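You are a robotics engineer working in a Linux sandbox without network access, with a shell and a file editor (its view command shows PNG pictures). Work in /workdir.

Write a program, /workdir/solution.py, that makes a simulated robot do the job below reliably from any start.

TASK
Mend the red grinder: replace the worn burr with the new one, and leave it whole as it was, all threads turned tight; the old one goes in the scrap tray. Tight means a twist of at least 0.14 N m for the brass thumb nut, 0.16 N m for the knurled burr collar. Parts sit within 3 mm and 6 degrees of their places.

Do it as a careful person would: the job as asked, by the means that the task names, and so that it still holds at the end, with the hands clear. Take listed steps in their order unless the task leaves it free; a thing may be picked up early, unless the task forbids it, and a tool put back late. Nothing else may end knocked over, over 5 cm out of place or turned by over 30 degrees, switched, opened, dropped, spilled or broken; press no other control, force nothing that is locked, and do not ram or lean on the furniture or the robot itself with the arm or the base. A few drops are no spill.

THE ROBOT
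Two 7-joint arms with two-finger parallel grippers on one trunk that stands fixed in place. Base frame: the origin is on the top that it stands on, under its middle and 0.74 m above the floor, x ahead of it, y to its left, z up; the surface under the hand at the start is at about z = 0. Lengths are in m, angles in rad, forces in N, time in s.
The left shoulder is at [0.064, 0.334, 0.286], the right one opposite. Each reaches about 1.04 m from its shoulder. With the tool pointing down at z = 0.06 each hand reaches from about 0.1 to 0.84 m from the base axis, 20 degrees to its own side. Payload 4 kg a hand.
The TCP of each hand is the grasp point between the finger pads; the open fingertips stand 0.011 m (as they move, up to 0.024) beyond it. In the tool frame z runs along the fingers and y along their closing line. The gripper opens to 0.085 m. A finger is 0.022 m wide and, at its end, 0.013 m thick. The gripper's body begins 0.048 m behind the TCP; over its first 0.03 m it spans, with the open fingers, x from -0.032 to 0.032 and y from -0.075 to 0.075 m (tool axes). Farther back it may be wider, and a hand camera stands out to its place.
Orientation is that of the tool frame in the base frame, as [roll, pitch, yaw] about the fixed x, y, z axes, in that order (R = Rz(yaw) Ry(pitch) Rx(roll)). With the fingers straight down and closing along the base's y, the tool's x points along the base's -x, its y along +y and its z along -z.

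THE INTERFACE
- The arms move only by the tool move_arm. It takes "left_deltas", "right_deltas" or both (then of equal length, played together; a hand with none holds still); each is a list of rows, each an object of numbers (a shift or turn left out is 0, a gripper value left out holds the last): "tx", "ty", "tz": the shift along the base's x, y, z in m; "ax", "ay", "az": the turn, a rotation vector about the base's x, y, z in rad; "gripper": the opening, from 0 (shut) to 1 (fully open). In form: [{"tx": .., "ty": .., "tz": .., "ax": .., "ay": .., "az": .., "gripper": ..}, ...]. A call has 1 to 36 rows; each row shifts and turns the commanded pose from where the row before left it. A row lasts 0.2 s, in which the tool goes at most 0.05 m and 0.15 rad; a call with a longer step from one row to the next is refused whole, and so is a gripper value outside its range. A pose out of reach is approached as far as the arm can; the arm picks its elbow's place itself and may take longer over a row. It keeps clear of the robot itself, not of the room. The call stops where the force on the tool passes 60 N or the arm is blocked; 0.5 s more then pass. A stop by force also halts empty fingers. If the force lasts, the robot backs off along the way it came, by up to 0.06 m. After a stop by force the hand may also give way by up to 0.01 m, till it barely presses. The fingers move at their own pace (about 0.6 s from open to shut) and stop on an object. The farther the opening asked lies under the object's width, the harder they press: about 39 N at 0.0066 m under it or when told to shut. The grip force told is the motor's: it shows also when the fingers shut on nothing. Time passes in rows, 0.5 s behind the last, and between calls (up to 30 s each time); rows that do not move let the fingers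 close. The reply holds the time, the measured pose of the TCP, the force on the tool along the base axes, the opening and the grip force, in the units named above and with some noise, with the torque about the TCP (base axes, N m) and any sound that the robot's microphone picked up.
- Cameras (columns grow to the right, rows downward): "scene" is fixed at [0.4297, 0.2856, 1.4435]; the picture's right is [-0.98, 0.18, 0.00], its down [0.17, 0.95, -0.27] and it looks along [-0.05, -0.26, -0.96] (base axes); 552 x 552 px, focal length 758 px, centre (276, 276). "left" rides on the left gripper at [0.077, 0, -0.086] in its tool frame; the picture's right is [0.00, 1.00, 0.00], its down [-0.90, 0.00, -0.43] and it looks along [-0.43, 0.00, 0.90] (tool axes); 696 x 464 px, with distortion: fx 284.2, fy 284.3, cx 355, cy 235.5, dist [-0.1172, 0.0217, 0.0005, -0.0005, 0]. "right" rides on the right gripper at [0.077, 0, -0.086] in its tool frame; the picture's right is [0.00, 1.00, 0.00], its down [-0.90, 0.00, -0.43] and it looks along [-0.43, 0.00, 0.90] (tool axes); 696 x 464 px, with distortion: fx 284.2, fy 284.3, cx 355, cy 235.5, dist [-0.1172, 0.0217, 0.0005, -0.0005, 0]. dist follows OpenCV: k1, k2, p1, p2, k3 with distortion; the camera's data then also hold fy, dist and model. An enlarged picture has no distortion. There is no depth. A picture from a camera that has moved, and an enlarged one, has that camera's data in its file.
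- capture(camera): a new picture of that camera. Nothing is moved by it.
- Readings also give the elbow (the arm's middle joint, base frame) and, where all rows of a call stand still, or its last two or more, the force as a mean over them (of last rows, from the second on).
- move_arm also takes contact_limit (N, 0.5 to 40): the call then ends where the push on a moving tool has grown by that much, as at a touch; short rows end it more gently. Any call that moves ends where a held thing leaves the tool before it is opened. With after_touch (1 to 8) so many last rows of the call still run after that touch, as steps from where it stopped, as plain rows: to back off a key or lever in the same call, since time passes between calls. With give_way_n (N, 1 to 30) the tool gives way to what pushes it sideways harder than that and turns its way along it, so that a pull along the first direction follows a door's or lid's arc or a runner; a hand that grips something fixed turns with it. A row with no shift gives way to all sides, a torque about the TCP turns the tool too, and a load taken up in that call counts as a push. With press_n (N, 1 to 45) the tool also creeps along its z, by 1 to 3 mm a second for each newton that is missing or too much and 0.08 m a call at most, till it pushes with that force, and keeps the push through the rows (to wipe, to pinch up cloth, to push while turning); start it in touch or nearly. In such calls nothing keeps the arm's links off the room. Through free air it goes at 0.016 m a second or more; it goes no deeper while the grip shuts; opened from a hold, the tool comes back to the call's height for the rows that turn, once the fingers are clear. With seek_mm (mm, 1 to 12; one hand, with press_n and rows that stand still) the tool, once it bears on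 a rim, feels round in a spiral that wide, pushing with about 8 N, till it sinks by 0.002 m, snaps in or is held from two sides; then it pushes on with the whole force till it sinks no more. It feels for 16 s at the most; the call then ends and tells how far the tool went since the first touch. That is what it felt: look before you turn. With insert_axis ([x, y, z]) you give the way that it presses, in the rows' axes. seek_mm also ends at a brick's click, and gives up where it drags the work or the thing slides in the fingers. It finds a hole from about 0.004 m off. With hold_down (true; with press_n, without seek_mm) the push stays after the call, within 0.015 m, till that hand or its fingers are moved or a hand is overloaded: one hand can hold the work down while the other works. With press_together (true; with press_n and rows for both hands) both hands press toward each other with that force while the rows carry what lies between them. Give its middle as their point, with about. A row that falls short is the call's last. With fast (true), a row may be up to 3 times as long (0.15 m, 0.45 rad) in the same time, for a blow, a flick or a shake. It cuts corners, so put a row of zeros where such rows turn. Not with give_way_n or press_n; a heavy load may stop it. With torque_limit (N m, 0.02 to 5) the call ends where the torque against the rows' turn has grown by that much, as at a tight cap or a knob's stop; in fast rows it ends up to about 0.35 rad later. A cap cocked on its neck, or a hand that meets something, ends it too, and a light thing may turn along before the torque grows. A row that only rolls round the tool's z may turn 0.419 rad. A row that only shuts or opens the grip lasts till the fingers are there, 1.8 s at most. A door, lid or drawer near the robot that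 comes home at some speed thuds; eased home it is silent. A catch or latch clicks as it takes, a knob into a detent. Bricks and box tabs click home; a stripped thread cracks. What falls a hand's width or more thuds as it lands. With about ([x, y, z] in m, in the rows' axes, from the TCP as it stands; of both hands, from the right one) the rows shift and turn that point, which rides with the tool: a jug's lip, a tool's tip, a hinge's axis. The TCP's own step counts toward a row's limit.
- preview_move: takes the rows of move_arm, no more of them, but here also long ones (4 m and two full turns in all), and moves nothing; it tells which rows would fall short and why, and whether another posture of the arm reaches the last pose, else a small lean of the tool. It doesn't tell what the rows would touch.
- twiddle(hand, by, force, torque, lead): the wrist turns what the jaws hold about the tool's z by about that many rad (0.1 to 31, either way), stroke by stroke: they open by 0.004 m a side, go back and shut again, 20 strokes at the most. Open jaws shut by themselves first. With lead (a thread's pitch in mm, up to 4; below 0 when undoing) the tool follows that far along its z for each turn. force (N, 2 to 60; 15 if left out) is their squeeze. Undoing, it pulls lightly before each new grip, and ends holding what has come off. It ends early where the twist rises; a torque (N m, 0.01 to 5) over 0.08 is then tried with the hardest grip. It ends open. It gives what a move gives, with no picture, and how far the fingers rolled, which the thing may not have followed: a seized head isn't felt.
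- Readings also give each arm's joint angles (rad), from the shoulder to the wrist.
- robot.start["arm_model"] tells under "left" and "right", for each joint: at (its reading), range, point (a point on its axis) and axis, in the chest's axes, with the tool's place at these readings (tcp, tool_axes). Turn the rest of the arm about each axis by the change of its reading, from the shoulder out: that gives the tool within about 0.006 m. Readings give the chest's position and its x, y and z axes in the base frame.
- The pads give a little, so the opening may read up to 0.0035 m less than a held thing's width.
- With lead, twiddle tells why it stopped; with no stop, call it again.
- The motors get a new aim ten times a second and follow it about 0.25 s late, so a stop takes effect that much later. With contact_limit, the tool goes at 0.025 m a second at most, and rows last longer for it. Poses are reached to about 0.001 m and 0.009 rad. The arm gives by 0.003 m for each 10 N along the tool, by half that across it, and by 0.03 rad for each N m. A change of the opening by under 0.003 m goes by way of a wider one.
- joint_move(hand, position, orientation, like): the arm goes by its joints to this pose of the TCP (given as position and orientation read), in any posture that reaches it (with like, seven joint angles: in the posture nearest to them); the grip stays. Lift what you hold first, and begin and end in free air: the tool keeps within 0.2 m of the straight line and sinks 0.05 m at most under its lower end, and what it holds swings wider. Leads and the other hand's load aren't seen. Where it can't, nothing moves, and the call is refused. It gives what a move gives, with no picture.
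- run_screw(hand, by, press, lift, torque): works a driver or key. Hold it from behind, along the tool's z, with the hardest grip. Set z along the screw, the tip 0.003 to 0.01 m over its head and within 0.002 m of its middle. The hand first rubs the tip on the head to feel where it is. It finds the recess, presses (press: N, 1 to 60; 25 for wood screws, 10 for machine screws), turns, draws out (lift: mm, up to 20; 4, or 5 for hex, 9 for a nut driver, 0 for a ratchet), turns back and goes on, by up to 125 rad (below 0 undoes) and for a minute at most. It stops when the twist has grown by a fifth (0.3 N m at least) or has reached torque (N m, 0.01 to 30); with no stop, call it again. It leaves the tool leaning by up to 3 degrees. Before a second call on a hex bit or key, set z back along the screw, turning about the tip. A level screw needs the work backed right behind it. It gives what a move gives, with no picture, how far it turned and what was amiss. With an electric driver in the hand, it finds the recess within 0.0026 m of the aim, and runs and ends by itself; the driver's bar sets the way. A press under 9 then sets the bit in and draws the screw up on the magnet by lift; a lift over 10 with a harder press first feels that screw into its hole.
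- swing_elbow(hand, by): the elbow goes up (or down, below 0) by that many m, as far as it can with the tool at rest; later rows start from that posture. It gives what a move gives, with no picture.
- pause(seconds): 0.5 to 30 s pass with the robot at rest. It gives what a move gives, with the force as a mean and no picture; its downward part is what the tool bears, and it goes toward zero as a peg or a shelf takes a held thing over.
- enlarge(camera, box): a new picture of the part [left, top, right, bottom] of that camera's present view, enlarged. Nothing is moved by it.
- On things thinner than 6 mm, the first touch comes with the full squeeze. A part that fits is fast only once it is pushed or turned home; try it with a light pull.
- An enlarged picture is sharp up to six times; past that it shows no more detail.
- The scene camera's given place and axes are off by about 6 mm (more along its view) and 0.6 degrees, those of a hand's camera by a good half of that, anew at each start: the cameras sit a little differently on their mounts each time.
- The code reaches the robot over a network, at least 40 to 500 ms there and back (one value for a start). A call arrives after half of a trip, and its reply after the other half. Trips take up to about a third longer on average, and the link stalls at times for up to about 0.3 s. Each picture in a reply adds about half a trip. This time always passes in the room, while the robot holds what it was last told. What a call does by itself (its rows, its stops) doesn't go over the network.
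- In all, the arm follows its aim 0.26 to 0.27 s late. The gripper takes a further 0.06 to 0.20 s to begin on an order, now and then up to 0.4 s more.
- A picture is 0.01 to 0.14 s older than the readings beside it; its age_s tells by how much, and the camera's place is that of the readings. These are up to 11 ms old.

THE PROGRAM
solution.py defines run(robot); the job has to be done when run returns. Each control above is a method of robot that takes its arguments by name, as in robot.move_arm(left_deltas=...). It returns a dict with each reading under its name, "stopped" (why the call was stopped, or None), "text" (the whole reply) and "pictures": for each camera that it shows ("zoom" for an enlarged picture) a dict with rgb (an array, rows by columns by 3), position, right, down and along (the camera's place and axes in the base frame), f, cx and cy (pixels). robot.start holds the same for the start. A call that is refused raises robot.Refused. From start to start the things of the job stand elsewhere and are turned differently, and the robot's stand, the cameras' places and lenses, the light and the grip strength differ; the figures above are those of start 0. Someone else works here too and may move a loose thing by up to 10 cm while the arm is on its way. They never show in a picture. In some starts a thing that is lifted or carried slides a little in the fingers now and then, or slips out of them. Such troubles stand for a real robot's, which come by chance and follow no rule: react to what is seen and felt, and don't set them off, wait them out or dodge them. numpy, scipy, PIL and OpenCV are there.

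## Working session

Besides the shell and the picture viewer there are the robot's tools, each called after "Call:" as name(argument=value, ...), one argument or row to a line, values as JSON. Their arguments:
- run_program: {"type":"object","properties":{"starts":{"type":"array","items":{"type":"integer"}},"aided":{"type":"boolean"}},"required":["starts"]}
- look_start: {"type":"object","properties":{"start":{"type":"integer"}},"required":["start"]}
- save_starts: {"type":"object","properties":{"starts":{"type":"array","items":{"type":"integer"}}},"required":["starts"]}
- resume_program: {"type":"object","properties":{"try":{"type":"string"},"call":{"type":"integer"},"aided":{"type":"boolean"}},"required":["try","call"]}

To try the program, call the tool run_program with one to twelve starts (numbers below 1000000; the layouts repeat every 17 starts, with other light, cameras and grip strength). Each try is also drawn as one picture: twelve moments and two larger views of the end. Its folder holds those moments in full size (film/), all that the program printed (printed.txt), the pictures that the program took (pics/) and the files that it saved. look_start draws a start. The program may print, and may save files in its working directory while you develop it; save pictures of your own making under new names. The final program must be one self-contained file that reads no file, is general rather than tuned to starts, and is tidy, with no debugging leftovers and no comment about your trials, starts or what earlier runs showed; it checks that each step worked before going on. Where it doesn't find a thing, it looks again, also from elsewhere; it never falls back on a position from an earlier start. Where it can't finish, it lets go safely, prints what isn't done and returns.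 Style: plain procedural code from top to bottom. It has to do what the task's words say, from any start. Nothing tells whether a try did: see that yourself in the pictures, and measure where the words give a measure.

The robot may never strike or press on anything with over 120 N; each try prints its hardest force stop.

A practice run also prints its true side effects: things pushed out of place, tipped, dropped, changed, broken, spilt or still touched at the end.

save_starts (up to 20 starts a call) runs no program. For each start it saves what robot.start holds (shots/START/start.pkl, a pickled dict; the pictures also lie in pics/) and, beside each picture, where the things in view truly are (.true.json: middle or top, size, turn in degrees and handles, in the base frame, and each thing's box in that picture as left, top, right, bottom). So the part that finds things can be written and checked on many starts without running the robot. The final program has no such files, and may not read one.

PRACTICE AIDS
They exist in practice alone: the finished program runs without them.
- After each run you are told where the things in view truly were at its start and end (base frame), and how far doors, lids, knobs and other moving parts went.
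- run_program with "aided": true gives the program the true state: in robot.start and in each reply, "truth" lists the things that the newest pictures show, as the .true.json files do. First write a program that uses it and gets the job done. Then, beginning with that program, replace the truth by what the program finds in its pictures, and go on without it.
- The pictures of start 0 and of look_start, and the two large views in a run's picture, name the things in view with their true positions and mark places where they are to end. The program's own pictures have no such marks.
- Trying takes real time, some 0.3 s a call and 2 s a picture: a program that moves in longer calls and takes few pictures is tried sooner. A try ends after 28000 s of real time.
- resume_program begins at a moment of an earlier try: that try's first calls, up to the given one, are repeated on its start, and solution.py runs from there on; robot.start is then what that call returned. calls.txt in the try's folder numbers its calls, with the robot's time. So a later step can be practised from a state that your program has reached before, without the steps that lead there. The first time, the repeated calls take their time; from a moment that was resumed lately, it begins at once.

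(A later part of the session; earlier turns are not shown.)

```bash
cd /workdir && sed -n 900,1330p main.py
```

```text
def tips_below(width, lean):
    """How far the lowest corner of the fingers is under the TCP."""
    return fingertip(width) * np.cos(lean) + 0.011 * abs(np.sin(lean))


def grip_pose(body, yaw, lean=0.0):
    """The pose that has the part's waist between the pads and the fingertips off the floor."""
    name, foot, axis = body
    pose = np.array([0, 0, 0, yaw, lean])
    fingers = attitude(pose).apply(UP)
    low, high = PARTS[name]['waist']
    pose[:3] = foot + (high if axis @ fingers < 0 else low) * axis - 0.01 * fingers
    spare = 0.002 if lean or name == 'nut' else 0.0004
    pose[2] = max(pose[2], span(body)[0] + spare + tips_below(2 * PARTS[name]['radius'], lean))
    return pose


def least_crowded(poses, name):
    """The poses in order of the room they leave the hand, and the narrowest gap of each."""
    poses = np.array(poses)
    cost, gap = crowding(poses, wide_enough(name), without=name)
    order = np.argsort(cost + 0.002 * np.abs(poses[:, 3] - YAW_EASY))
    return poses[order], gap[order]


def yaws_along(heading):
    """The yaws within the wrist's range at which the hand leans along a heading."""
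    yaw = (heading - YAW_LOW) % (2 * np.pi) + YAW_LOW
    return [yaw] if yaw < YAW_HIGH + 0.2 else []


def is_lying(body):
    return abs(body[2][2]) < 0.8


def upright_grips(body):
    """Poses that grip a body from straight above, the best first."""
    heading = np.arctan2(body[2][1], body[2][0])
    yaws = yaws_along(heading) + yaws_along(heading + np.pi) if is_lying(body) else YAWS
    return least_crowded([grip_pose(body, yaw) for yaw in yaws], body[0])[0]


def close_on(name, pose):
    """Come down round a part and shut the fingers; true if they are as far apart as it is wide."""
    if feel(pose):
        settle(pose)
    elif arm['at'][2] > pose[2] + 0.004:
        return False
    set_opening(0)
    return abs(arm['reply']['right_opening'] - 2 * PARTS[name]['radius']) < 0.005


def back_off(name):
    set_opening(wide_enough(name))
    move(raised(arm['aim'], 0.06))


def pick(body, pose):
    """Take a loose part at this pose, after a last look from close by; true if it is held."""
    name = body[0]
    set_opening(wide_enough(name))
    go(raised(pose, span(body)[1] - span(body)[0] + 0.02), without=name)
    picture = zoom(middle(body), girth(body) + 0.02)
    (body,), score = locate(picture, [[body]], [], RESTING, 0.008)
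    if score < 0.4:
        return False
    pose = grip_pose(body, *pose[3:])
    move(np.r_[pose[:2], arm['aim'][2], pose[3:]])
    if not close_on(name, pose):
        back_off(name)
        return False
    hold(body, arm['at'], arm['tool'].as_matrix())
    move(raised(arm['aim'], 0.02), step=0.01)
    return True


def placing(point, yaw, lean=0.0):
    """The pose at which the held part, or else the fingers, just touch a floor at this point."""
    pose = np.array([0, 0, 0, yaw, lean])
    body = held_body(pose[:3], attitude(pose).as_matrix())
    pose[:2] = point[:2] - middle(body)[:2]
    pose[2] = point[2] + max(-span(body)[0], tips_below(2 * PARTS[body[0]]['radius'], lean))
    return pose


def let_go():
    body = held_body(arm['at'], arm['tool'].as_matrix())
    arm['held'], world['bodies'][body[0]] = None, body
    back_off(body[0])


def set_down(pose):
    go(raised(pose, 0.02))
    feel(raised(pose, -0.006), step=0.002, limit=3)
    let_go()


def free_spot(leans=(0.0,)):
    """A point of bare table near the hand, and a yaw, with room for the held part at these leans."""
    name = arm['held'][0]
    inland = cv2.distanceTransform(world['table'].astype(np.uint8), cv2.DIST_L2, 3)[::8, ::8] * CELL
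    spots, inland = CELLS[::8, ::8][inland > 0.05], inland[inland > 0.05]
    things = obstacles()
    room = np.minimum((apart(spots[:, None], things) - things[:, 2]).min(1), inland - 0.02) - PARTS[name]['radius']
    strain = np.maximum(np.abs(apart(spots, arm['shoulder']) - 0.42) - 0.18, 0)
    strain += np.maximum(0.2 - np.linalg.norm(spots, axis=1), 0)
    merit = np.minimum(room, 0.07) - strain - 0.1 * apart(spots, grinder_axis())
    best = np.argsort(-merit)[:60]
    choices = [(spots[i], yaw) for i in best for yaw in YAWS]
    cost = 0.002 * np.abs(np.tile(YAWS, len(best)) - YAW_EASY) - np.repeat(merit[best], len(YAWS))
    for lean in leans:
        cost += crowding(np.array([placing(spot, yaw, lean) for spot, yaw in choices]), wide_enough(name))[0]
    refused = []
    for i in np.argsort(cost):
        spot, yaw = choices[i]
        if all(apart(spot, other) > 0.05 or abs(yaw - turn) > 0.5 for other, turn in refused):
            if all(reachable(placing(spot, yaw, lean)) for lean in leans):
                return spot, yaw
            refused.append((spot, yaw))
    raise Stuck(f'there is no room to set the {name} down')


def park():
    set_down(placing(*free_spot()))


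def turn_up(body):
    """Bring a fallen part one step nearer to standing on the table.

    Taken with the hand leaning toward its top and set down with the opposite lean, it makes
    a quarter turn. Where the hand has no room to lean, the part is first moved into the open.
    """
    name, _, axis = body
    heading = np.arctan2(axis[1], axis[0])
    if is_lying(body):
        ways = [(yaw, lean) for lean in LEANS for yaw in yaws_along(heading + np.pi * (lean < 0))]
    else:
        ways = [(yaw, lean) for lean in LEANS for yaw in YAWS if axis[2] < 0]
    poses, room = least_crowded([grip_pose(body, *way) for way in ways], name) if ways else ([], [])
    pose = next((pose for pose, gap in zip(poses, room) if gap > -0.002 and reachable(pose)), None)
    if pose is None:
        if pick(body, upright_grips(body)[0]):
            set_down(placing(*free_spot(LEANS)))
    elif pick(body, pose):
        lean = np.clip(pose[4] - np.sign(pose[4]) * tilt(body), LEANS[1], LEANS[0])
        set_down(placing(*free_spot(LEANS), lean))


def scrap():
    """Set the held burr down in the tray."""
    for _ in range(4):
        centre, angle = world['tray']
        yaws = yaws_along(angle + np.pi / 2) + yaws_along(angle - np.pi / 2)
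        pose = least_crowded([placing(centre + TRAY_FLOOR * UP, yaw) for yaw in yaws], 'worn burr')[0][0]
        go(raised(pose, 0.16))
        if not see_tray(capture()):
            find_tray(centre)
        elif apart(world['tray'][0], centre) < 0.015:
            return set_down(pose)
    raise Stuck('the scrap tray does not stay in one place')


# ---------------------------------------------------------------- taking off and fitting

def turn_rows(name, step, count):
    """Rows that roll the hand and follow the part's thread; a step above zero undoes it."""
    return [row(step * PARTS[name]['lead'] * UP, step * UP)] * count


def regrip(name, height, yaw):
    """Let go of a part on the axis, roll the wrist to a yaw and grip again."""
    roll = yaw - arm['aim'][3]
    count = 1 + int(abs(roll) / 0.41)
    opening = (2 * PARTS[name]['radius'] + 0.014) / FULL_OPENING
    send([row((height - arm['aim'][2]) * UP), dict(gripper=opening), *[row(turn=roll / count * UP)] * count, {}])
    settle(np.r_[grinder_axis()[:2], height])
    set_opening(0)


def comes_free():
    """Pull lightly; true if the gripped part follows and lifts off its thread."""
    for _ in range(2):
        send([row(0.00125 * UP)] * 2 + [{}] * 3)
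        if arm['reply']['right_mean force'][2] < -4.5:
            return False
    return feel(raised(arm['aim'], 0.01), step=0.002, limit=8)


def unscrew(name, height):
    """Undo the part gripped at this height, stroke by stroke; true once it comes free.

    At its start a thread jams rather than lets go, and would drag the grinder round:
    hence the pull before each stroke, and the limit on the twist.
    """
    part = PARTS[name]
    turned = 0.0
    for _ in range(int(part['thread'] / 4) + 8):
        if comes_free():
            return True
        regrip(name, height + min(turned, part['thread']) * part['lead'], YAW_LOW)
        send([row(0.0005 * UP)] + turn_rows(name, 0.41, 10), torque_limit=0.55)
        turned += arm['aim'][3] - YAW_LOW
    return False


def take_off(body):
    """Unscrew a part if it has a thread, and lift it clear of the grinder."""
    name, foot, _ = body
    part = PARTS[name]
    foot = np.r_[grinder_axis()[:2], foot[2] if foot[2] > part['seat'] + 0.0025 else part['seat']]
    pose = grip_pose((name, foot, UP), YAW_LOW if part['thread'] else YAW_EASY)
    set_opening(wide_enough(name))
    go(np.r_[pose[:2], arm['aim'][2], pose[3:]], without=name)
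    if not close_on(name, pose) or part['thread'] and not unscrew(name, pose[2]):
        back_off(name)
        return
    hold((name, foot, UP), pose[:3], arm['tool'].as_matrix())
    if not feel(np.r_[arm['aim'][:2], pose[2] + stack_top() + 0.015 - foot[2], arm['aim'][3:]], limit=10):
        let_go()


def seat(name):
    """Lower the held part onto its place, or onto the start of its thread; true if it is there."""
    part = PARTS[name]
    yaw = YAW_HIGH if part['thread'] else YAW_EASY
    rest = part['seat'] + part['thread'] * part['lead']
    for _ in range(3):
        over_grinder(placing(stack_top() * UP, yaw)[2] + 0.02, yaw)
        body = see_held()
        if not body:
            return False
        pose = np.r_[arm['at'] + grinder_axis() + (part['entry'] + 0.003) * UP - body[1], yaw, 0]
        if feel(pose):
            settle(pose)
        feel(raised(arm['aim'], rest - part['entry'] - 0.008), step=0.0015, limit=4)
        body = see_held()
        if body and body[1][2] > rest + 0.0018:
            send([{}] * 3, press_n=6, seek_mm=4)
            body = see_held()
        if body and abs(body[1][2] - rest) < 0.002 and on_axis(body):
            return True
        if not feel(raised(arm['aim'], stack_top() + 0.015 - rest), limit=10):
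            return True
    return False


def screw_down(name):
    """Turn a part down its thread and tighten it; true if it got tight at the thread's end."""
    part = PARTS[name]
    arm['held'], world['bodies'][name] = None, (name, grinder_axis() + part['seat'] * UP, UP)
    home = grip_pose(world['bodies'][name], YAW_HIGH)[2]
    turned, twists, tight = 0.0, None, False
    while turned < part['thread'] + 8 and not tight:
        left = part['thread'] - turned
        if arm['aim'][3] < YAW_LOW + 0.1:
            regrip(name, home + max(left, 0) * part['lead'], YAW_HIGH)
        start = arm['aim'][3]
        room = start - YAW_LOW
        if twists is None:
            step, way = (0.4, min(room, left - 1.5)) if left > 2 else (0.08, min(room, 2.8))
            count = int(np.ceil(way / step))
            if not send(turn_rows(name, -way / count, count), torque_limit=0.2):
                twists = []
        else:
            send(turn_rows(name, -0.02, 1))
            twists.append(arm['reply']['right_ft_torque'][2])
            tight = (len(twists) > 1 and twists[-1] > TIGHT and twists[-2] + twists[-1] > 2 * TIGHT_ENOUGH
                     or len(twists) > 25 and np.mean(twists[-10:]) > TIGHT_ENOUGH)
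            if len(twists) > 4 and np.mean(twists[-4:]) < 0.08:
                twists = None
        turned += max(start - arm['aim'][3], 0.02)
    back_off(name)
    return tight and turned > part['thread'] - 4


def stands_on_table(body):
    return tilt(body) < 0.07 and span(body)[0] < 0.003


def remove(name):
    """Take a part off the grinder, and see it standing on the table or, if worn, lying in the tray."""
    for _ in range(12):
        try:
            body = find(name)
            if on_axis(body):
                take_off(body)
            elif name == 'worn burr':
                if in_tray(middle(body)) and span(body)[0] < 0.015:
                    return
                pick(body, upright_grips(body)[0])
            elif stands_on_table(body):
                return
            else:
                turn_up(body)
            if arm['held']:
                scrap() if name == 'worn burr' else park()
        except Slipped:
            print(f'The {name} slipped out of the fingers.')
    raise Stuck(f'the {name} could not be taken off and put away')


def fit(name):
    """Put a part on the grinder, tighten it if it has a thread, and see that it sits right."""
    part, fast = PARTS[name], False
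    for _ in range(12):
        try:
            body = find(name)
            if on_axis(body):
                if (fast or not part['thread']) and abs(body[1][2] - part['seat']) < 0.0028 and tilt(body) < 0.07:
                    world['bodies'][name] = (name, grinder_axis() + part['seat'] * UP, UP)
                    return
                take_off(body)
            elif tilt(body) < 0.07:
                pick(body, upright_grips(body)[0])
            else:
                turn_up(body)
            fast = False
            if arm['held'] and not seat(name):
                park()
            elif arm['held'] and part['thread']:
                fast = screw_down(name)
            elif arm['held']:
                let_go()
        except Slipped:
            print(f'The {name} slipped out of the fingers.')
    raise Stuck(f'the {name} could not be fitted')


# ---------------------------------------------------------------- the job

def begin(robot):
    """Take stock of the robot, and move the left arm out of the way."""
    start = robot.start
    lens = start['pictures']['right']
    for record in (arm, camera, world):
        record.clear()
    note(start)
    aim(arm['at'], arm['tool'])
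    arm.update(robot=robot, held=None,
               shoulder=np.add(start['chest position'], start['arm_model']['right']['point'][0]))
    camera.update(lens=lens, mount=np.zeros(6), bias=np.zeros(3),
                  offset=arm['tool'].inv().apply(lens['position'] - arm['at']),
                  axes=arm['tool'].inv().as_matrix() @ given_axes(lens))
    assembled = ('grinder', 'worn burr', 'nut', 'collar', 'funnel')
    world.update(bodies={name: (name, np.r_[HOME[:2], PARTS[name]['seat']], UP) for name in assembled},
                 table=apart(CELLS, np.array([0.25, -0.1])) < 0.3, clutter=[])
    way = LEFT_REST - start['left_position']
    count = 1 + int(np.linalg.norm(way) / 0.045)
    note(robot.move_arm(left_deltas=[row(way / count)] * count))
    go_home()


def withdraw():
    """Set down whatever is still held, and take the open hand up and away."""
    try:
        if arm['held']:
            park()
    except (Slipped, Stuck, arm['robot'].Refused):
        if arm['held']:
            feel(raised(arm['aim'], -arm['aim'][2]), limit=3)
    arm['held'] = None
    set_opening(FULL_OPENING)
    move(raised(arm['aim'], max(HIGH + 0.05 - arm['aim'][2], 0)))


def run(robot):
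    steps = [('take off the', remove, name) for name in ('funnel', 'collar', 'nut', 'worn burr')]
    steps += [('fit the', fit, name) for name in ('new burr', 'nut', 'collar', 'funnel')]
    steps += [('check the', remove, 'worn burr')]
    try:
        begin(robot)
        survey()
        while steps:
            _, action, name = steps[0]
            action(name)
            steps.pop(0)
        print('The grinder is mended, and the worn burr is in the scrap tray.')
    except (Stuck, robot.Refused) as reason:
        print(f'Stopped: {reason}. Not done:', ', '.join(f'{words} {name}' for words, _, name in steps))
    withdraw()
```

```bash
cd /workdir && cat build.sh dev.py data.py ds.py show.py prof.py lg.sh; ls; ls runs | tail -40
```

```text
#!/bin/bash
# usage: build.sh "<python dict update for _PLAN>"
cd /workdir; cat main.py dev.py > solution.py; echo "_PLAN.update($1)" >> solution.py; python3 -c "import solution"


# ======== development hooks ========
import sys, time, pickle, traceback
_LOG=[]; _T0=time.time(); _S=dict(truth={},minelbow=9,depth=0,n={})
_FULL={'funnel':'bean funnel','collar':'knurled burr collar','nut':'brass thumb nut','new burr':'new burr','worn burr':'worn burr'}
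def _f(v):
    if isinstance(v,np.ndarray): v=v.astype(float)
    if isinstance(v,tuple) and len(v)==3 and isinstance(v[0],str): return f"<{v[0]} {np.round(v[1]*1000,1).tolist()} t{np.degrees(tilt(v)):.0f}>"
    if isinstance(v,np.ndarray): return str(np.round(v,3).tolist())
    if isinstance(v,(float,np.floating)): return f'{v:.3f}'
    if isinstance(v,dict): return '{}'
    if isinstance(v,(list,tuple)): return '['+','.join(_f(x) for x in v[:3])+']'
    return str(v)
def _p(*a): print(f"{_S.get('calls',0):4d} {arm['reply']['time_s'] if 'reply' in arm else 0:6.1f}",' '*_S['depth'],*a,flush=True)
def _wrap(name):
    fn=globals()[name]
    def w(*a,**k):
        _p('>',name,*map(_f,a)); _S['depth']+=1
        try: r=fn(*a,**k)
        finally: _S['depth']-=1
        if r is not None: _p('<',name,_f(r))
        return r
    globals()[name]=w
for _n in 'remove fit find search take_off unscrew seat screw_down pick park scrap turn_up free_spot go_home find_grinder find_tray calibrate withdraw'.split(): _wrap(_n)
_locate=locate
def locate(picture,guesses,others,slack,reach,heights=(0,)):
    t=time.process_time(); bodies,score=_locate(picture,guesses,others,slack,reach,heights)
    b=bodies[0]; s=''; tr=_S['truth'].get(_FULL.get(b[0]))
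    if tr: s=f"err {np.round(1000*(middle(b)-tr['centre']),1).tolist()} t{tr['tilt']}"
    _LOG[-1].setdefault('fits',[]).append((bodies,others,score))
    _p(f"  {sys._getframe(1).f_code.co_name} #{len(_LOG)-1} {score:.2f}",_f(b),s,f'{time.process_time()-t:.1f}s')
    return bodies,score
_develop=develop
def develop(picture):
    p=_develop(picture); p['idx']=len(_LOG); _LOG.append({k:v for k,v in p.items() if k not in('gx','gy','ways')}); _LOG[-1].update(rgb=cv2.imencode('.png',p['rgb'])[1],truth=dict(_S['truth']),call=_S['calls'],tag=_S.get('tag'),bodies=dict(world['bodies'])); return p
_right_colour=right_colour
def right_colour(picture,body):
    points=outline(picture,[body])[0]; r=_right_colour(picture,body)
    _p('  colour',body[0],_f(np.median(tints(sample(picture['rgb'],project(picture,(points+points.mean(0))/2)[None])[0]),0)-world['tint']),r); return r
class _Robot:
    def __init__(s,r): s.r=r; s.start=r.start; s.Refused=r.Refused
    def __getattr__(s,n):
        def call(**k):
            _S['calls']=_S.get('calls',0)+1
            if n=='move_arm' and 'right_deltas' in k: k=_sabotage(s.r,k)
            r=getattr(s.r,n)(**k)
            for t in r.get('truth',[]): _S['truth'][t['name']]=t
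            if 'right_elbow' in r: _S['minelbow']=min(_S['minelbow'],r['right_elbow'][2])
            if n=='preview_move':
                if 'short' in r['text']: _p('  preview',r['text'][28:110])
            elif n in('move_arm','joint_move'):
                extra=[l[:140] for l in r['text'].split('\n') if not l.startswith(('left_','right_','chest','time_s')) and 'joints allow' not in l and 'head pan' not in l and l.strip()]
                who=sys._getframe(1)
                while who.f_code.co_name in('send','move','<genexpr>','feel'): who=who.f_back
                who=who.f_code.co_name
                if extra or who in('screw_down','comes_free','close_on','seat','unscrew'): _p(' ',who,r['right_position'],'F',r.get('right_mean force',r['right_force']),'M',r['right_ft_torque'][2],'o',r['right_opening'],'j7',r['right_joint angles'][6],'e',r['right_elbow'][2],*extra)
            return r
        return call
_PLAN=dict(p=0.0,most=3,nudge=0.0)
def _sabotage(r,k):
    if 'rng' not in _S: _S['rng']=np.random.default_rng(int(r.start['pictures']['scene']['rgb'].sum())+_PLAN.get('seed',0)); _S['drops']=[]
    f=sys._getframe(2); names=[]
    while f: names.append(f.f_code.co_name); f=f.f_back
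    rows=k['right_deltas']; rng=_S['rng']
    if arm['held'] and 'travel' in names and 'feel' not in names and len(rows)>3 and len(_S['drops'])<_PLAN['most'] and 'turn_up' not in names:
        name=arm['held'][0]
        if _S['drops'].count(name)<_PLAN.get('each',1) and rng.random()<_PLAN['p']*_PLAN.get('w',{}).get(name,1):
            i=int(rng.integers(0,len(rows)-1)); _S['drops'].append(name)
            a=r.move_arm(right_deltas=rows[:i]+[dict(rows[i],gripper=1.0),rows[i+1]]); _S['calls']+=1
            print('DROP',name,'at',a['right_position'],'call',_S['calls'])
            r.move_arm(right_deltas=[{},{},{}]); _S['calls']+=1
            aim(np.array(a['right_position']),Rotation.from_euler('xyz',a['right_orientation']))
            rows.clear()
            return dict(right_deltas=[dict(gripper=0.0),{}])
    return k
_run=run
def run(robot):
    out=sys.stdout; sys.stdout=open('out.txt','w')
    try: _run(_Robot(robot))
    except Exception: traceback.print_exc(file=sys.stdout)
    _p('END minelbow',_S['minelbow'],'wall',int(time.time()-_T0),'mount',_f(camera['mount']*1000),'bias',_f(camera['bias']*1000),_f(camera['offset']*1000),'heading',np.degrees(world.get('heading',0)))
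    pickle.dump(dict(log=_LOG,world=dict(world,lookouts=[(a,b['idx']) for a,b in world.get('lookouts',[])]),camera=camera),open('log2.pkl','wb')); sys.stdout.close(); sys.stdout=out
    L=open('out.txt').read().split('\n'); print('\n'.join([l for l in L if l.startswith(('The ','Stopped','Traceback','DROP'))]+[x[:200] for x in L[-3:-1]]))

def _truth_body(name):
    t=_S['truth'][_FULL[name]]; return np.array(t['centre']),t['tilt']
def _drop(name,rng):
    """carry the held part a little way from over the axis and let it fall"""
    off=rng.choice([0.004,0.015,0.03,0.05,0.075,0.1]); a=rng.uniform(0,2*np.pi)
    pose=arm['aim'].copy(); way=np.r_[off*level(a)[:2],0,0,0]
    rows=rows_through([pose+way],0.025); rows[-1]=dict(rows[-1],gripper=1.0)
    arm['held']=None; send(rows+[row(min(off,0.025)*level(a))]+[{}]*8)
    print('DROP',name,off,flush=True)
    for k,(pose,before) in enumerate(world['lookouts']):
        if k==3 and name!='nut': continue
        go(pose); _S['tag']=('wide',name,k); capture()
        c,t=_truth_body(name)
        if c[2]>-0.05 and k<3: _S['tag']=('far',name,k); zoom(c+np.r_[rng.uniform(-.01,.01,2),0],0.012+PARTS[name]['radius']+np.hypot(PARTS[name]['radius'],PARTS[name]['height']/2))
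    c,t=_truth_body(name); print('DROP ->',np.round(c-grinder_axis(),3),t,flush=True)
    if c[2]<-0.05: return True
    floor=floor_at(c) if c[2]<0.12 else np.r_[c[:2],max(stack_top()-0.04,GRINDER_TOP)]
    poses=near_views(floor); second=next(p for p in poses if abs(p[3]-poses[0][3])>1.4)
    for pose in (poses[0],second):
        if reachable(pose) and travel(pose):
            _S['tag']=('near',name,0); zoom(c+np.r_[rng.uniform(-.005,.005,2),0],0.02+np.hypot(PARTS[name]['radius'],PARTS[name]['height']/2))
    _S['tag']=None
    c,t=_truth_body(name)
    if c[2]>0.12: return False
    ax=np.sin(np.radians(t))*level(0)+np.cos(np.radians(t))*UP
    world['bodies'][name]=(name,c-ax*PARTS[name]['height']/2,ax)
    return True
def _run(robot):
    begin(robot); survey()
    rng=np.random.default_rng(int(robot.start['pictures']['scene']['rgb'].sum()))
    for name in ('funnel','collar','nut','worn burr'):
        take_off(find(name))
        if not arm['held']: return
        if not _drop(name,rng):
            c,t=_truth_body(name)
            ax=UP; body=(name,c-UP*PARTS[name]['height']/2,UP); pose=grip_pose(body,YAW_EASY); pose[2]=max(pose[2],0.168)
            set_opening(FULL_OPENING if name in('funnel','collar') else 0.05); go(raised(pose,0.07)); feel(pose); set_opening(0)
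            if arm['reply']['right_opening']<0.008: print('DROP could not clear'); return
            feel(raised(arm['aim'],0.07),limit=10); go(np.r_[grinder_axis()[:2],0.3,YAW_EASY,0])
            go(np.r_[grinder_axis()[:2]+0.16*level(world['heading']+rng.choice([-1.3,1.3]))[:2],0.17,YAW_EASY,0]); _drop(name,rng)
    body=find('new burr'); pick(body,upright_grips(body)[0]); go(np.r_[grinder_axis()[:2],0.23,YAW_EASY,0]); _drop('new burr',rng)
import show,glob,cv2,numpy as np,pickle
M=show.M
FULL={'funnel':'bean funnel','collar':'knurled burr collar','nut':'brass thumb nut','new burr':'new burr','worn burr':'worn burr'}
def drops(D):
    out=[]
    for i,p in enumerate(D['log']):
        t=p.get('tag')
        if not t: continue
        if t[0]=='wide' and t[2]==0 and p['rgb'] is not None and p['f']<300: out.append(dict(name=t[1],wide=[],far=[],near=[]))
        if out and t[1]==out[-1]['name'] and (t[0]=='wide')==(p['f']<300 and 'dist' in p): out[-1][t[0]].append(i)
    for d in out:
        last=D['log'][(d['near'] or d['far'] or d['wide'])[-1]]; t=last['truth'][FULL[d['name']]]
        d.update(centre=np.array(t['centre']),tilt=t['tilt'])
    return out
def runs(prefix='017'):
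    for f in sorted(glob.glob(f'runs/{prefix}_start*'),key=lambda s:int(s.split('start')[1])):
        D=show.load(f); yield int(f.split('start')[1]),D
"""usage: show.py run_folder out cols w idx..."""
import sys,pickle,cv2,numpy as np
import main as M
from mont import mont
def load(folder):
    D=pickle.load(open(folder+'/log2.pkl','rb'))
    M.world.update(D['world']); M.camera.update(D['camera']); M.arm['held']=None
    return D
def pic(D,i,dev=False):
    p=dict(D['log'][i]); p['rgb']=cv2.imdecode(p['rgb'],1)
    if dev:
        M.arm['reply']={'right_opening':p['opening']}
        q=M.develop(p); q.update({k:p[k] for k in('eye','axes','tcp','tool')}); return q
    return p
def drawn(D,i,fits=True):
    p=pic(D,i); im=p['rgb'][:,:,::-1].copy()
    im=np.clip(255*(im/255.)**0.7,0,255).astype(np.uint8)
    for bodies,others,score in (p.get('fits',[])[-1:] if fits else []):
        for u,v in M.project(p,M.outline(p,bodies,others)[0]): cv2.circle(im,(int(u*16),int(v*16)),18,(0,255,0),-1,16,4)
        cv2.putText(im,f'{bodies[0][0]} {score:.2f}',(5,50),0,0.8,(0,255,255),2)
    cv2.putText(im,f'#{i}',(5,22),0,0.8,(0,255,255),2)
    return im
if __name__=='__main__':
    D=load(sys.argv[1]); mont([drawn(D,int(i)) for i in sys.argv[5:]],sys.argv[2],int(sys.argv[3]),int(sys.argv[4]))
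import show,cv2,numpy as np
M=show.M
FULL={'funnel':'bean funnel','collar':'knurled burr collar','nut':'brass thumb nut','new burr':'new burr','worn burr':'worn burr'}
def true_body(p,name):
    t=p['truth'][FULL[name]]; ti=np.radians(t['tilt']); best=None
    f=M.spread(p,np.array(t['centre']),0.0008)
    G=[]
    for h in (np.radians(np.arange(0,360,6)) if 5<t['tilt']<175 else [0]):
        ax=np.sin(ti)*M.level(h)+np.cos(ti)*M.UP
        G.append([(name,np.array(t['centre'])-ax*M.PARTS[name]['height']/2,ax)])
    return M.locate(p,G,[],np.array([.001,.001,.0007,.03,.03,.1]),0.002)
def score(p,b):
    pts,tg=M.outline(p,b); return M.support(p,M.spread(p,M.middle(b[0]),0.0003),pts,tg,np.zeros((1,3)))[0]
if __name__=='__main__':
    P=[]
    D=show.load('runs/016_start10'); P+=[show.pic(D,i,True) for i in (55,41,54,68)]
    D=show.load('runs/016_start12'); P+=[show.pic(D,i,True) for i in (63,66,67,68,69,86,90)]
    D=show.load('runs/016_start1'); P+=[show.pic(D,i,True) for i in (53,54)]
    def make(v):
        cs,rb,hb,R,h1,h2,rt=v
        M.PARTS['nut']=M.describe([(cs,0),(rb,0),(rb,hb),(R,h1),(R,h2),(rt,15),(0,15),(0,12),(3,12),(3,1)],[0,1,2,3,4,5],lying=[(90,10.4)])
    v=np.array([3.9,7.5,2,10.3,3.2,13.5,9]); make(v)
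    F=[None]*len(P)
    B=[true_body(p,'nut')[0] for p in P]; F=[M.spread(p,M.middle(b[0]),0.0003) for p,b in zip(P,B)]
    def total(v):
        make(v); s=[]
        for p,b,f in zip(P,B,F):
            b=M.refine(p,b,[],np.array([.001,.001,.001,.03,.03,.1]),0.0007); pts,tg=M.outline(p,b); s.append(M.support(p,f,pts,tg,np.zeros((1,3)))[0])
        return np.mean(s),np.round(s,2)
    best=total(v); print(best)
    for step in (0.3,0.15):
        for it in range(2):
            for i in range(7):
                for d in (step,-step):
                    w=v.copy(); w[i]+=d; t=total(w)
                    if t[0]>best[0]: v,best=w,t; break
        print(v,best)
#!/bin/bash
# lg.sh folder fromcall tocall
awk -v a=$2 -v b=$3 '{ if ($1+0>=a && $1+0<=b) p=1; else if ($1 ~ /^[0-9]+$/) p=0; if (p) print }' $1/out.txt | grep -vE "comes_free|screw_down \[|unscrew \[| see_axis| < find|> find|< search" | sed -E 's/ +/ /g; s/the commanded pose.*//; s/hardest press.*//; s/stopped in row ([0-9]+) \(right hand\): the force on the tool changed by as much as was asked;/TOUCH\1/' | cut -c1-${4:-170}
build.sh
dat.py
data.py
dev.py
ds.py
lg.sh
lib0.py
logs.py
main.py
main_v1.py
mont.py
mounts.pkl
ortho0.py
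pics
prof.py
runs
shots
show.py
skel.py
solution.py
start0
sur.py
t1.py
t10.py
t2.py
t3.py
t4.py
t5.py
t6.py
t7.py
t8.py
t9.py
tr.py
v
vis.py
011_start11
011_start13
011_start14
011_start15
011_start3
011_start5
011_start6
011_start7
011_start8
011_start9
012_start0
013_start0
013_start11
013_start5
014_start0
015_start0
016_start1
016_start10
016_start11
016_start12
016_start13
016_start2
016_start3
016_start4
016_start6
016_start7
016_start8
016_start9
017_start0
017_start11
017_start12
017_start14
017_start15
017_start16
017_start2
017_start3
017_start5
017_start6
017_start7
017_start9
```

```bash
cd /workdir && cp main.py main_v2.py && ./build.sh "" && echo ok
```

```text
ok
```

Call:
run_program(
  starts=[17,18,19,20,21,22,23,24,25,26,27,28],
  aided=true,
)

```text
start 17: the program ran to its end; ended at 731 s after 360 calls; force stops 0; side effects: none; picture: runs/018_start17/film.png
truly, at the start (base frame, m): red grinder middle [0.478, -0.14, 0.093], turned 86.0 degrees; new burr middle [0.299, 0.038, 0.012], turned -159.0 degrees; bean funnel middle [0.446, -0.138, 0.223], turned 86.0 degrees; brass thumb nut middle [0.446, -0.138, 0.183], turned 86.0 degrees; knurled burr collar middle [0.446, -0.138, 0.173], turned 86.0 degrees; scrap top [0.156, 0.099, 0.004], turned 135.0 degrees
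truly, at the end (base frame, m): red grinder middle [0.478, -0.14, 0.093], turned 86.0 degrees; new burr middle [0.446, -0.137, 0.164], turned 170.0 degrees; bean funnel middle [0.447, -0.137, 0.223], turned 86.0 degrees; brass thumb nut middle [0.446, -0.138, 0.183], turned 143.0 degrees; knurled burr collar middle [0.446, -0.138, 0.173], turned -56.0 degrees; worn burr middle [0.157, 0.103, 0.016], turned 89.0 degrees; scrap top [0.156, 0.099, 0.004], turned 135.0 degrees; scrap tray middle [0.156, 0.099, 0.014], turned 135.0 degrees
The new burr slipped out of the fingers.
The grinder is mended, and the worn burr is in the scrap tray.
 358  725.8  > withdraw
 360  730.6  END minelbow 0.4976 wall 1156 mount [-2.086, -2.021, -7.603, -3.433, 1.96, 3.856] bias [0.731, -0.7, 0.0] [76.867, -0.002, -86.163] heading 0.0

start 18: the program ran to its end; ended at 538 s after 315 calls; force stops 0; side effects: none; picture: runs/018_start18/film.png
truly, at the start (base frame, m): red grinder middle [0.481, -0.116, 0.093], turned 146.0 degrees; new burr middle [0.277, -0.029, 0.012], turned 162.0 degrees; bean funnel middle [0.463, -0.142, 0.223], turned 146.0 degrees; knurled burr collar middle [0.463, -0.142, 0.173], turned 146.0 degrees; scrap top [0.191, 0.134, 0.004], turned 135.0 degrees; leaflet middle [0.478, -0.546, 0.133], turned 122.0 degrees
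truly, at the end (base frame, m): red grinder middle [0.481, -0.116, 0.093], turned 146.0 degrees; new burr middle [0.342, -0.005, 0.014], turned -122.0 degrees; bean funnel middle [0.59, -0.24, 0.028], turned 145.0 degrees; brass thumb nut middle [0.372, 0.0, 0.008], turned 152.0 degrees; knurled burr collar middle [0.291, -0.159, 0.033], turned -101.0 degrees; worn burr middle [0.189, 0.137, 0.016], turned 149.0 degrees; scrap top [0.191, 0.134, 0.004], turned 135.0 degrees; scrap tray middle [0.191, 0.134, 0.014], turned 135.0 degrees
The new burr slipped out of the fingers.
The new burr slipped out of the fingers.
Stopped: the new burr could not be fitted. Not done: fit the new burr, fit the nut, fit the collar, fit the funnel, check the worn burr
 313  534.2  > withdraw
 315  537.8  END minelbow 0.5089 wall 848 mount [-0.819, 0.601, 5.715, -1.217, 5.141, 1.582] bias [0.833, 0.066, 0.0] [76.733, -0.007, -86.11] heading 57.00000000000001

start 19: the program ran to its end; ended at 689 s after 338 calls; force stops 0; side effects: none; picture: runs/018_start19/film.png
truly, at the start (base frame, m): red grinder middle [0.344, -0.179, 0.093], turned 85.0 degrees; new burr middle [0.262, 0.192, 0.012], turned 51.0 degrees; bean funnel middle [0.313, -0.176, 0.223], turned 85.0 degrees; brass thumb nut middle [0.313, -0.176, 0.183], turned 85.0 degrees; knurled burr collar middle [0.313, -0.176, 0.173], turned 85.0 degrees; scrap top [0.12, 0.134, 0.004], turned 135.0 degrees; leaflet middle [0.3, -0.559, 0.133], turned 140.0 degrees
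truly, at the end (base frame, m): red grinder middle [0.344, -0.18, 0.093], turned 85.0 degrees; new burr middle [0.312, -0.178, 0.164], turned 51.0 degrees; bean funnel middle [0.312, -0.178, 0.223], turned 84.0 degrees; brass thumb nut middle [0.312, -0.178, 0.183], turned 147.0 degrees; knurled burr collar middle [0.312, -0.178, 0.173], turned -49.0 degrees; worn burr middle [0.121, 0.136, 0.016], turned 88.0 degrees; scrap top [0.12, 0.134, 0.004], turned 135.0 degrees; scrap tray middle [0.12, 0.134, 0.014], turned 135.0 degrees
The grinder is mended, and the worn burr is in the scrap tray.
 336  684.0  > withdraw
 338  688.4  END minelbow 0.4866 wall 1087 mount [1.475, 0.864, 2.418, 0.724, -5.093, 2.606] bias [0.627, -0.372, 0.0] [76.832, 0.055, -86.03] heading 354.0

start 20: the program ran to its end; ended at 730 s after 373 calls; force stops 0; side effects: none; picture: runs/018_start20/film.png
truly, at the start (base frame, m): red grinder middle [0.461, -0.253, 0.093], turned 91.0 degrees; new burr middle [0.369, -0.053, 0.012], turned 69.0 degrees; bean funnel middle [0.43, -0.253, 0.223], turned 91.0 degrees; brass thumb nut middle [0.43, -0.253, 0.183], turned 91.0 degrees; knurled burr collar middle [0.43, -0.253, 0.173], turned 91.0 degrees; scrap top [0.191, 0.064, 0.004], turned 135.0 degrees
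truly, at the end (base frame, m): red grinder middle [0.46, -0.254, 0.093], turned 92.0 degrees; new burr middle [0.428, -0.255, 0.164], turned 68.0 degrees; bean funnel middle [0.428, -0.255, 0.223], turned 93.0 degrees; brass thumb nut middle [0.429, -0.255, 0.183], turned 173.0 degrees; knurled burr collar middle [0.429, -0.255, 0.173], turned -51.0 degrees; worn burr middle [0.192, 0.068, 0.016], turned 93.0 degrees; scrap top [0.191, 0.064, 0.004], turned 135.0 degrees; scrap tray middle [0.191, 0.064, 0.014], turned 135.0 degrees
The grinder is mended, and the worn burr is in the scrap tray.
 371  725.5  > withdraw
 373  729.9  END minelbow 0.5128 wall 1105 mount [-2.104, 0.567, -3.344, 3.307, -5.605, -0.822] bias [0.875, 0.42, 0.0] [76.84, 0.005, -86.162] heading 0.0

start 21: the program ran to its end; ended at 680 s after 359 calls; force stops 0; side effects: none; picture: runs/018_start21/film.png
truly, at the start (base frame, m): red grinder middle [0.52, -0.142, 0.093], turned 134.0 degrees; new burr middle [0.434, -0.049, 0.012], turned 15.0 degrees; bean funnel middle [0.497, -0.164, 0.223], turned 134.0 degrees; brass thumb nut middle [0.497, -0.164, 0.183], turned 134.0 degrees; knurled burr collar middle [0.497, -0.164, 0.173], turned 134.0 degrees; scrap top [0.294, -0.007, 0.004], turned -60.0 degrees; leaflet middle [0.375, -0.519, 0.133], turned 149.0 degrees
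truly, at the end (base frame, m): red grinder middle [0.52, -0.142, 0.093], turned 134.0 degrees; new burr middle [0.497, -0.165, 0.164], turned -89.0 degrees; bean funnel middle [0.497, -0.164, 0.223], turned 134.0 degrees; brass thumb nut middle [0.497, -0.164, 0.183], turned -22.0 degrees; knurled burr collar middle [0.497, -0.164, 0.173], turned -7.0 degrees; worn burr middle [0.292, -0.003, 0.016], turned 122.0 degrees; scrap top [0.294, -0.007, 0.004], turned -60.0 degrees; scrap tray middle [0.294, -0.007, 0.014], turned -60.0 degrees
The grinder is mended, and the worn burr is in the scrap tray.
 357  675.6  > withdraw
 359  679.7  END minelbow 0.4612 wall 1075 mount [-2.933, 1.946, 1.254, 4.194, -3.737, 2.813] bias [0.527, -0.722, 0.0] [76.847, -0.0, -86.061] heading 45.0

start 22: the program ran to its end; ended at 599 s after 306 calls; force stops 0; side effects: none; picture: runs/018_start22/film.png
truly, at the start (base frame, m): red grinder middle [0.499, -0.257, 0.093], turned 131.0 degrees; new burr middle [0.291, -0.078, 0.012], turned 137.0 degrees; bean funnel middle [0.476, -0.278, 0.223], turned 131.0 degrees; brass thumb nut middle [0.476, -0.278, 0.183], turned 131.0 degrees; knurled burr collar middle [0.476, -0.278, 0.173], turned 131.0 degrees; scrap top [0.191, 0.064, 0.004], turned 135.0 degrees; leaflet middle [0.363, -0.545, 0.133], turned 141.0 degrees
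truly, at the end (base frame, m): red grinder middle [0.499, -0.257, 0.093], turned 132.0 degrees; new burr middle [0.416, -0.205, 0.012], turned -154.0 degrees; bean funnel middle [0.591, -0.399, 0.028], turned 127.0 degrees; brass thumb nut middle [0.39, -0.14, 0.008], turned 155.0 degrees; knurled burr collar middle [0.31, -0.22, 0.033], turned -115.0 degrees; worn burr middle [0.19, 0.067, 0.016], turned 134.0 degrees; scrap top [0.191, 0.064, 0.004], turned 135.0 degrees
The funnel slipped out of the fingers.
The new burr slipped out of the fingers.
Stopped: the new burr could not be fitted. Not done: fit the new burr, fit the nut, fit the collar, fit the funnel, check the worn burr
 304  595.0  > withdraw
 306  598.8  END minelbow 0.5176 wall 854 mount [1.447, 3.26, 2.432, -0.375, 1.9, 5.705] bias [0.809, -0.66, 0.0] [76.705, 0.063, -86.194] heading 45.0

start 23: the program ran to its end; ended at 752 s after 356 calls; force stops 0; side effects: none; picture: runs/018_start23/film.png
truly, at the start (base frame, m): red grinder middle [0.366, -0.065, 0.093], turned 133.0 degrees; new burr middle [0.261, 0.046, 0.012], turned 61.0 degrees; bean funnel middle [0.343, -0.087, 0.223], turned 133.0 degrees; brass thumb nut middle [0.343, -0.087, 0.183], turned 133.0 degrees; knurled burr collar middle [0.343, -0.087, 0.173], turned 133.0 degrees; scrap top [0.18, 0.15, 0.004], turned -136.0 degrees
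truly, at the end (base frame, m): red grinder middle [0.365, -0.066, 0.093], turned 133.0 degrees; new burr middle [0.342, -0.088, 0.164], turned -7.0 degrees; bean funnel middle [0.342, -0.087, 0.223], turned 132.0 degrees; knurled burr collar middle [0.342, -0.087, 0.173], turned -3.0 degrees; worn burr middle [0.179, 0.151, 0.016], turned 46.0 degrees; scrap top [0.179, 0.15, 0.004], turned -136.0 degrees; scrap tray middle [0.179, 0.15, 0.014], turned -136.0 degrees
The grinder is mended, and the worn burr is in the scrap tray.
 354  747.3  > withdraw
 356  752.1  END minelbow 0.4785 wall 1201 mount [0.551, 1.431, 3.176, -0.138, -7.724, -0.933] bias [-0.533, -0.553, 0.0] [76.833, -0.05, -86.088] heading 45.0

start 24: the program ran to its end; ended at 183 s after 97 calls; force stops 0; side effects: none; picture: runs/018_start24/film.png
truly, at the start (base frame, m): red grinder middle [0.349, -0.146, 0.093], turned 115.0 degrees; new burr middle [0.341, 0.059, 0.012], turned -152.0 degrees; bean funnel middle [0.32, -0.16, 0.223], turned 115.0 degrees; brass thumb nut middle [0.32, -0.16, 0.183], turned 115.0 degrees; knurled burr collar middle [0.32, -0.16, 0.173], turned 115.0 degrees; scrap top [0.12, 0.064, 0.004], turned 135.0 degrees; leaflet middle [0.396, -0.542, 0.133], turned 142.0 degrees
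truly, at the end (base frame, m): red grinder middle [0.349, -0.146, 0.093], turned 115.0 degrees; new burr middle [0.341, 0.059, 0.012], turned -152.0 degrees; bean funnel middle [0.45, -0.279, 0.028], turned 115.0 degrees; brass thumb nut middle [0.32, -0.16, 0.183], turned 115.0 degrees; knurled burr collar middle [0.59, -0.28, 0.033], turned -131.0 degrees; worn burr middle [0.32, -0.16, 0.164], turned 115.0 degrees; scrap top [0.12, 0.064, 0.004], turned 135.0 degrees
Stopped: the grinder does not show clearly. Not done: take off the nut, take off the worn burr, fit the new burr, fit the nut, fit the collar, fit the funnel, check the worn burr
  95  179.9  > withdraw
  97  183.3  END minelbow 0.4992 wall 346 mount [1.41, 1.943, 1.811, -7.877, 6.686, -2.611] bias [-0.914, 0.772, 0.0] [76.792, 0.177, -86.126] heading 27.0

start 25: the program ran to its end; ended at 678 s after 356 calls; force stops 0; side effects: none; picture: runs/018_start25/film.png
truly, at the start (base frame, m): red grinder middle [0.514, -0.182, 0.093], turned 122.0 degrees; new burr middle [0.407, 0.082, 0.012], turned 104.0 degrees; bean funnel middle [0.487, -0.198, 0.223], turned 122.0 degrees; brass thumb nut middle [0.487, -0.198, 0.183], turned 122.0 degrees; knurled burr collar middle [0.487, -0.198, 0.173], turned 122.0 degrees; scrap top [0.296, -0.004, 0.004], turned -120.0 degrees
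truly, at the end (base frame, m): red grinder middle [0.513, -0.182, 0.093], turned 122.0 degrees; new burr middle [0.486, -0.199, 0.164], turned 105.0 degrees; bean funnel middle [0.487, -0.199, 0.223], turned 122.0 degrees; brass thumb nut middle [0.487, -0.199, 0.183], turned 172.0 degrees; knurled burr collar middle [0.487, -0.199, 0.173], turned -19.0 degrees; worn burr middle [0.295, 0.0, 0.016], turned 50.0 degrees; scrap top [0.296, -0.004, 0.004], turned -120.0 degrees; scrap tray middle [0.296, -0.004, 0.014], turned -120.0 degrees
The grinder is mended, and the worn burr is in the scrap tray.
 354  673.4  > withdraw
 356  677.8  END minelbow 0.4942 wall 1098 mount [0.255, -1.099, -2.809, 0.274, -7.223, -1.637] bias [-0.883, -0.564, 0.0] [76.922, -0.051, -86.139] heading 33.0

start 26: the program ran to its end; ended at 777 s after 355 calls; force stops 0; side effects: none; picture: runs/018_start26/film.png
truly, at the start (base frame, m): red grinder middle [0.358, -0.2, 0.093], turned 122.0 degrees; new burr middle [0.324, -0.052, 0.012], turned -19.0 degrees; bean funnel middle [0.332, -0.216, 0.223], turned 122.0 degrees; brass thumb nut middle [0.332, -0.216, 0.183], turned 122.0 degrees; knurled burr collar middle [0.332, -0.216, 0.173], turned 122.0 degrees; scrap top [0.212, 0.156, 0.004], turned 138.0 degrees; leaflet middle [0.362, -0.548, 0.133], turned 128.0 degrees
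truly, at the end (base frame, m): red grinder middle [0.358, -0.2, 0.093], turned 122.0 degrees; new burr middle [0.331, -0.217, 0.164], turned -54.0 degrees; bean funnel middle [0.331, -0.216, 0.223], turned 122.0 degrees; brass thumb nut middle [0.331, -0.217, 0.183], turned -168.0 degrees; knurled burr collar middle [0.331, -0.217, 0.173], turned -14.0 degrees; worn burr middle [0.212, 0.157, 0.016], turned 127.0 degrees; scrap top [0.212, 0.155, 0.004], turned 138.0 degrees; scrap tray middle [0.212, 0.155, 0.014], turned 138.0 degrees
The grinder is mended, and the worn burr is in the scrap tray.
 353  772.1  > withdraw
 355  776.9  END minelbow 0.4918 wall 1160 mount [3.521, -0.335, 9.799, 3.527, -0.128, -2.414] bias [0.706, 0.423, 0.0] [76.869, 0.036, -86.201] heading 33.0

start 27: the program ran to its end; ended at 673 s after 354 calls; force stops 0; side effects: none; picture: runs/018_start27/film.png
truly, at the start (base frame, m): red grinder middle [0.486, -0.117, 0.093], turned 108.0 degrees; new burr middle [0.339, 0.123, 0.012], turned 30.0 degrees; bean funnel middle [0.456, -0.127, 0.223], turned 108.0 degrees; brass thumb nut middle [0.456, -0.127, 0.183], turned 108.0 degrees; knurled burr collar middle [0.456, -0.127, 0.173], turned 108.0 degrees; scrap top [0.191, 0.064, 0.004], turned 135.0 degrees
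truly, at the end (base frame, m): red grinder middle [0.485, -0.118, 0.093], turned 109.0 degrees; new burr middle [0.456, -0.128, 0.164], turned 29.0 degrees; bean funnel middle [0.456, -0.127, 0.223], turned 108.0 degrees; brass thumb nut middle [0.456, -0.128, 0.183], turned -174.0 degrees; knurled burr collar middle [0.456, -0.128, 0.173], turned -35.0 degrees; worn burr middle [0.192, 0.066, 0.016], turned 111.0 degrees; scrap top [0.191, 0.064, 0.004], turned 135.0 degrees; scrap tray middle [0.191, 0.064, 0.014], turned 135.0 degrees
The grinder is mended, and the worn burr is in the scrap tray.
 352  669.1  > withdraw
 354  673.2  END minelbow 0.4999 wall 1132 mount [0.278, -0.544, 2.189, -0.142, 5.802, -1.236] bias [-0.339, 0.776, 0.0] [76.697, -0.113, -86.117] heading 18.0

start 28: the program ran to its end; ended at 669 s after 360 calls; force stops 0; side effects: none; picture: runs/018_start28/film.png
truly, at the start (base frame, m): red grinder middle [0.344, -0.183, 0.093], turned 114.0 degrees; new burr middle [0.132, 0.176, 0.012], turned -8.0 degrees; bean funnel middle [0.316, -0.196, 0.223], turned 114.0 degrees; knurled burr collar middle [0.316, -0.196, 0.173], turned 114.0 degrees; scrap top [0.305, 0.066, 0.004], turned 177.0 degrees; leaflet middle [0.342, -0.611, 0.133], turned 132.0 degrees; scrap tray middle [0.305, 0.066, 0.014], turned 177.0 degrees
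truly, at the end (base frame, m): red grinder middle [0.343, -0.183, 0.093], turned 115.0 degrees; bean funnel middle [0.314, -0.196, 0.223], turned 114.0 degrees; knurled burr collar middle [0.315, -0.196, 0.173], turned -15.0 degrees; worn burr middle [0.302, 0.068, 0.016], turned 159.0 degrees; scrap top [0.305, 0.066, 0.004], turned 177.0 degrees; scrap tray middle [0.305, 0.066, 0.014], turned 177.0 degrees
The grinder is mended, and the worn burr is in the scrap tray.
 358  665.0  > withdraw
 360  669.1  END minelbow 0.5193 wall 1105 mount [0.407, 0.232, -2.001, 2.575, 0.754, -1.636] bias [0.433, -0.761, 0.0] [76.874, 0.012, -86.292] heading 24.000000000000004
```

```bash
cd /workdir && ./lg.sh runs/018_start24 60 100 200; echo ------; grep -n "fit new burr" runs/018_start18/out.txt runs/018_start22/out.txt
```

```text
 81 157.3 < unscrew True
 82 160.0 > park
 82 160.0 > free_spot
 83 160.0 < free_spot [[0.59, -0.28, 0.0],-2.400]
 85 164.7 set_down [0.5903, -0.28, 0.0558] F [0.5, 0.8, -2.4] M 0.0 o 0.0597 j7 -0.038 e 0.4992 TOUCH11 
 89 171.7 examine #18 0.77 <collar [590.2, -279.7, 0.0] t0> err [0.2, 0.2, 0.0] t0 1.0s
 89 171.7 colour collar [-0.845, -0.001, 0.011] True
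 89 171.7 > remove nut
Stopped: the grinder does not show clearly. Not done: take off the nut, take off the worn burr, fit the new burr, fit the nut, fit the collar, fit the funnel, check the worn burr
 95 179.9 > withdraw
 97 183.3 END minelbow 0.4992 wall 346 mount [1.41, 1.943, 1.811, -7.877, 6.686, -2.611] bias [-0.914, 0.772, 0.0] [76.792, 0.177, -86.126] heading 27.0
------
runs/018_start18/out.txt:116: 185  370.0  > fit new burr
runs/018_start22/out.txt:125: 183  408.7  > fit new burr
```

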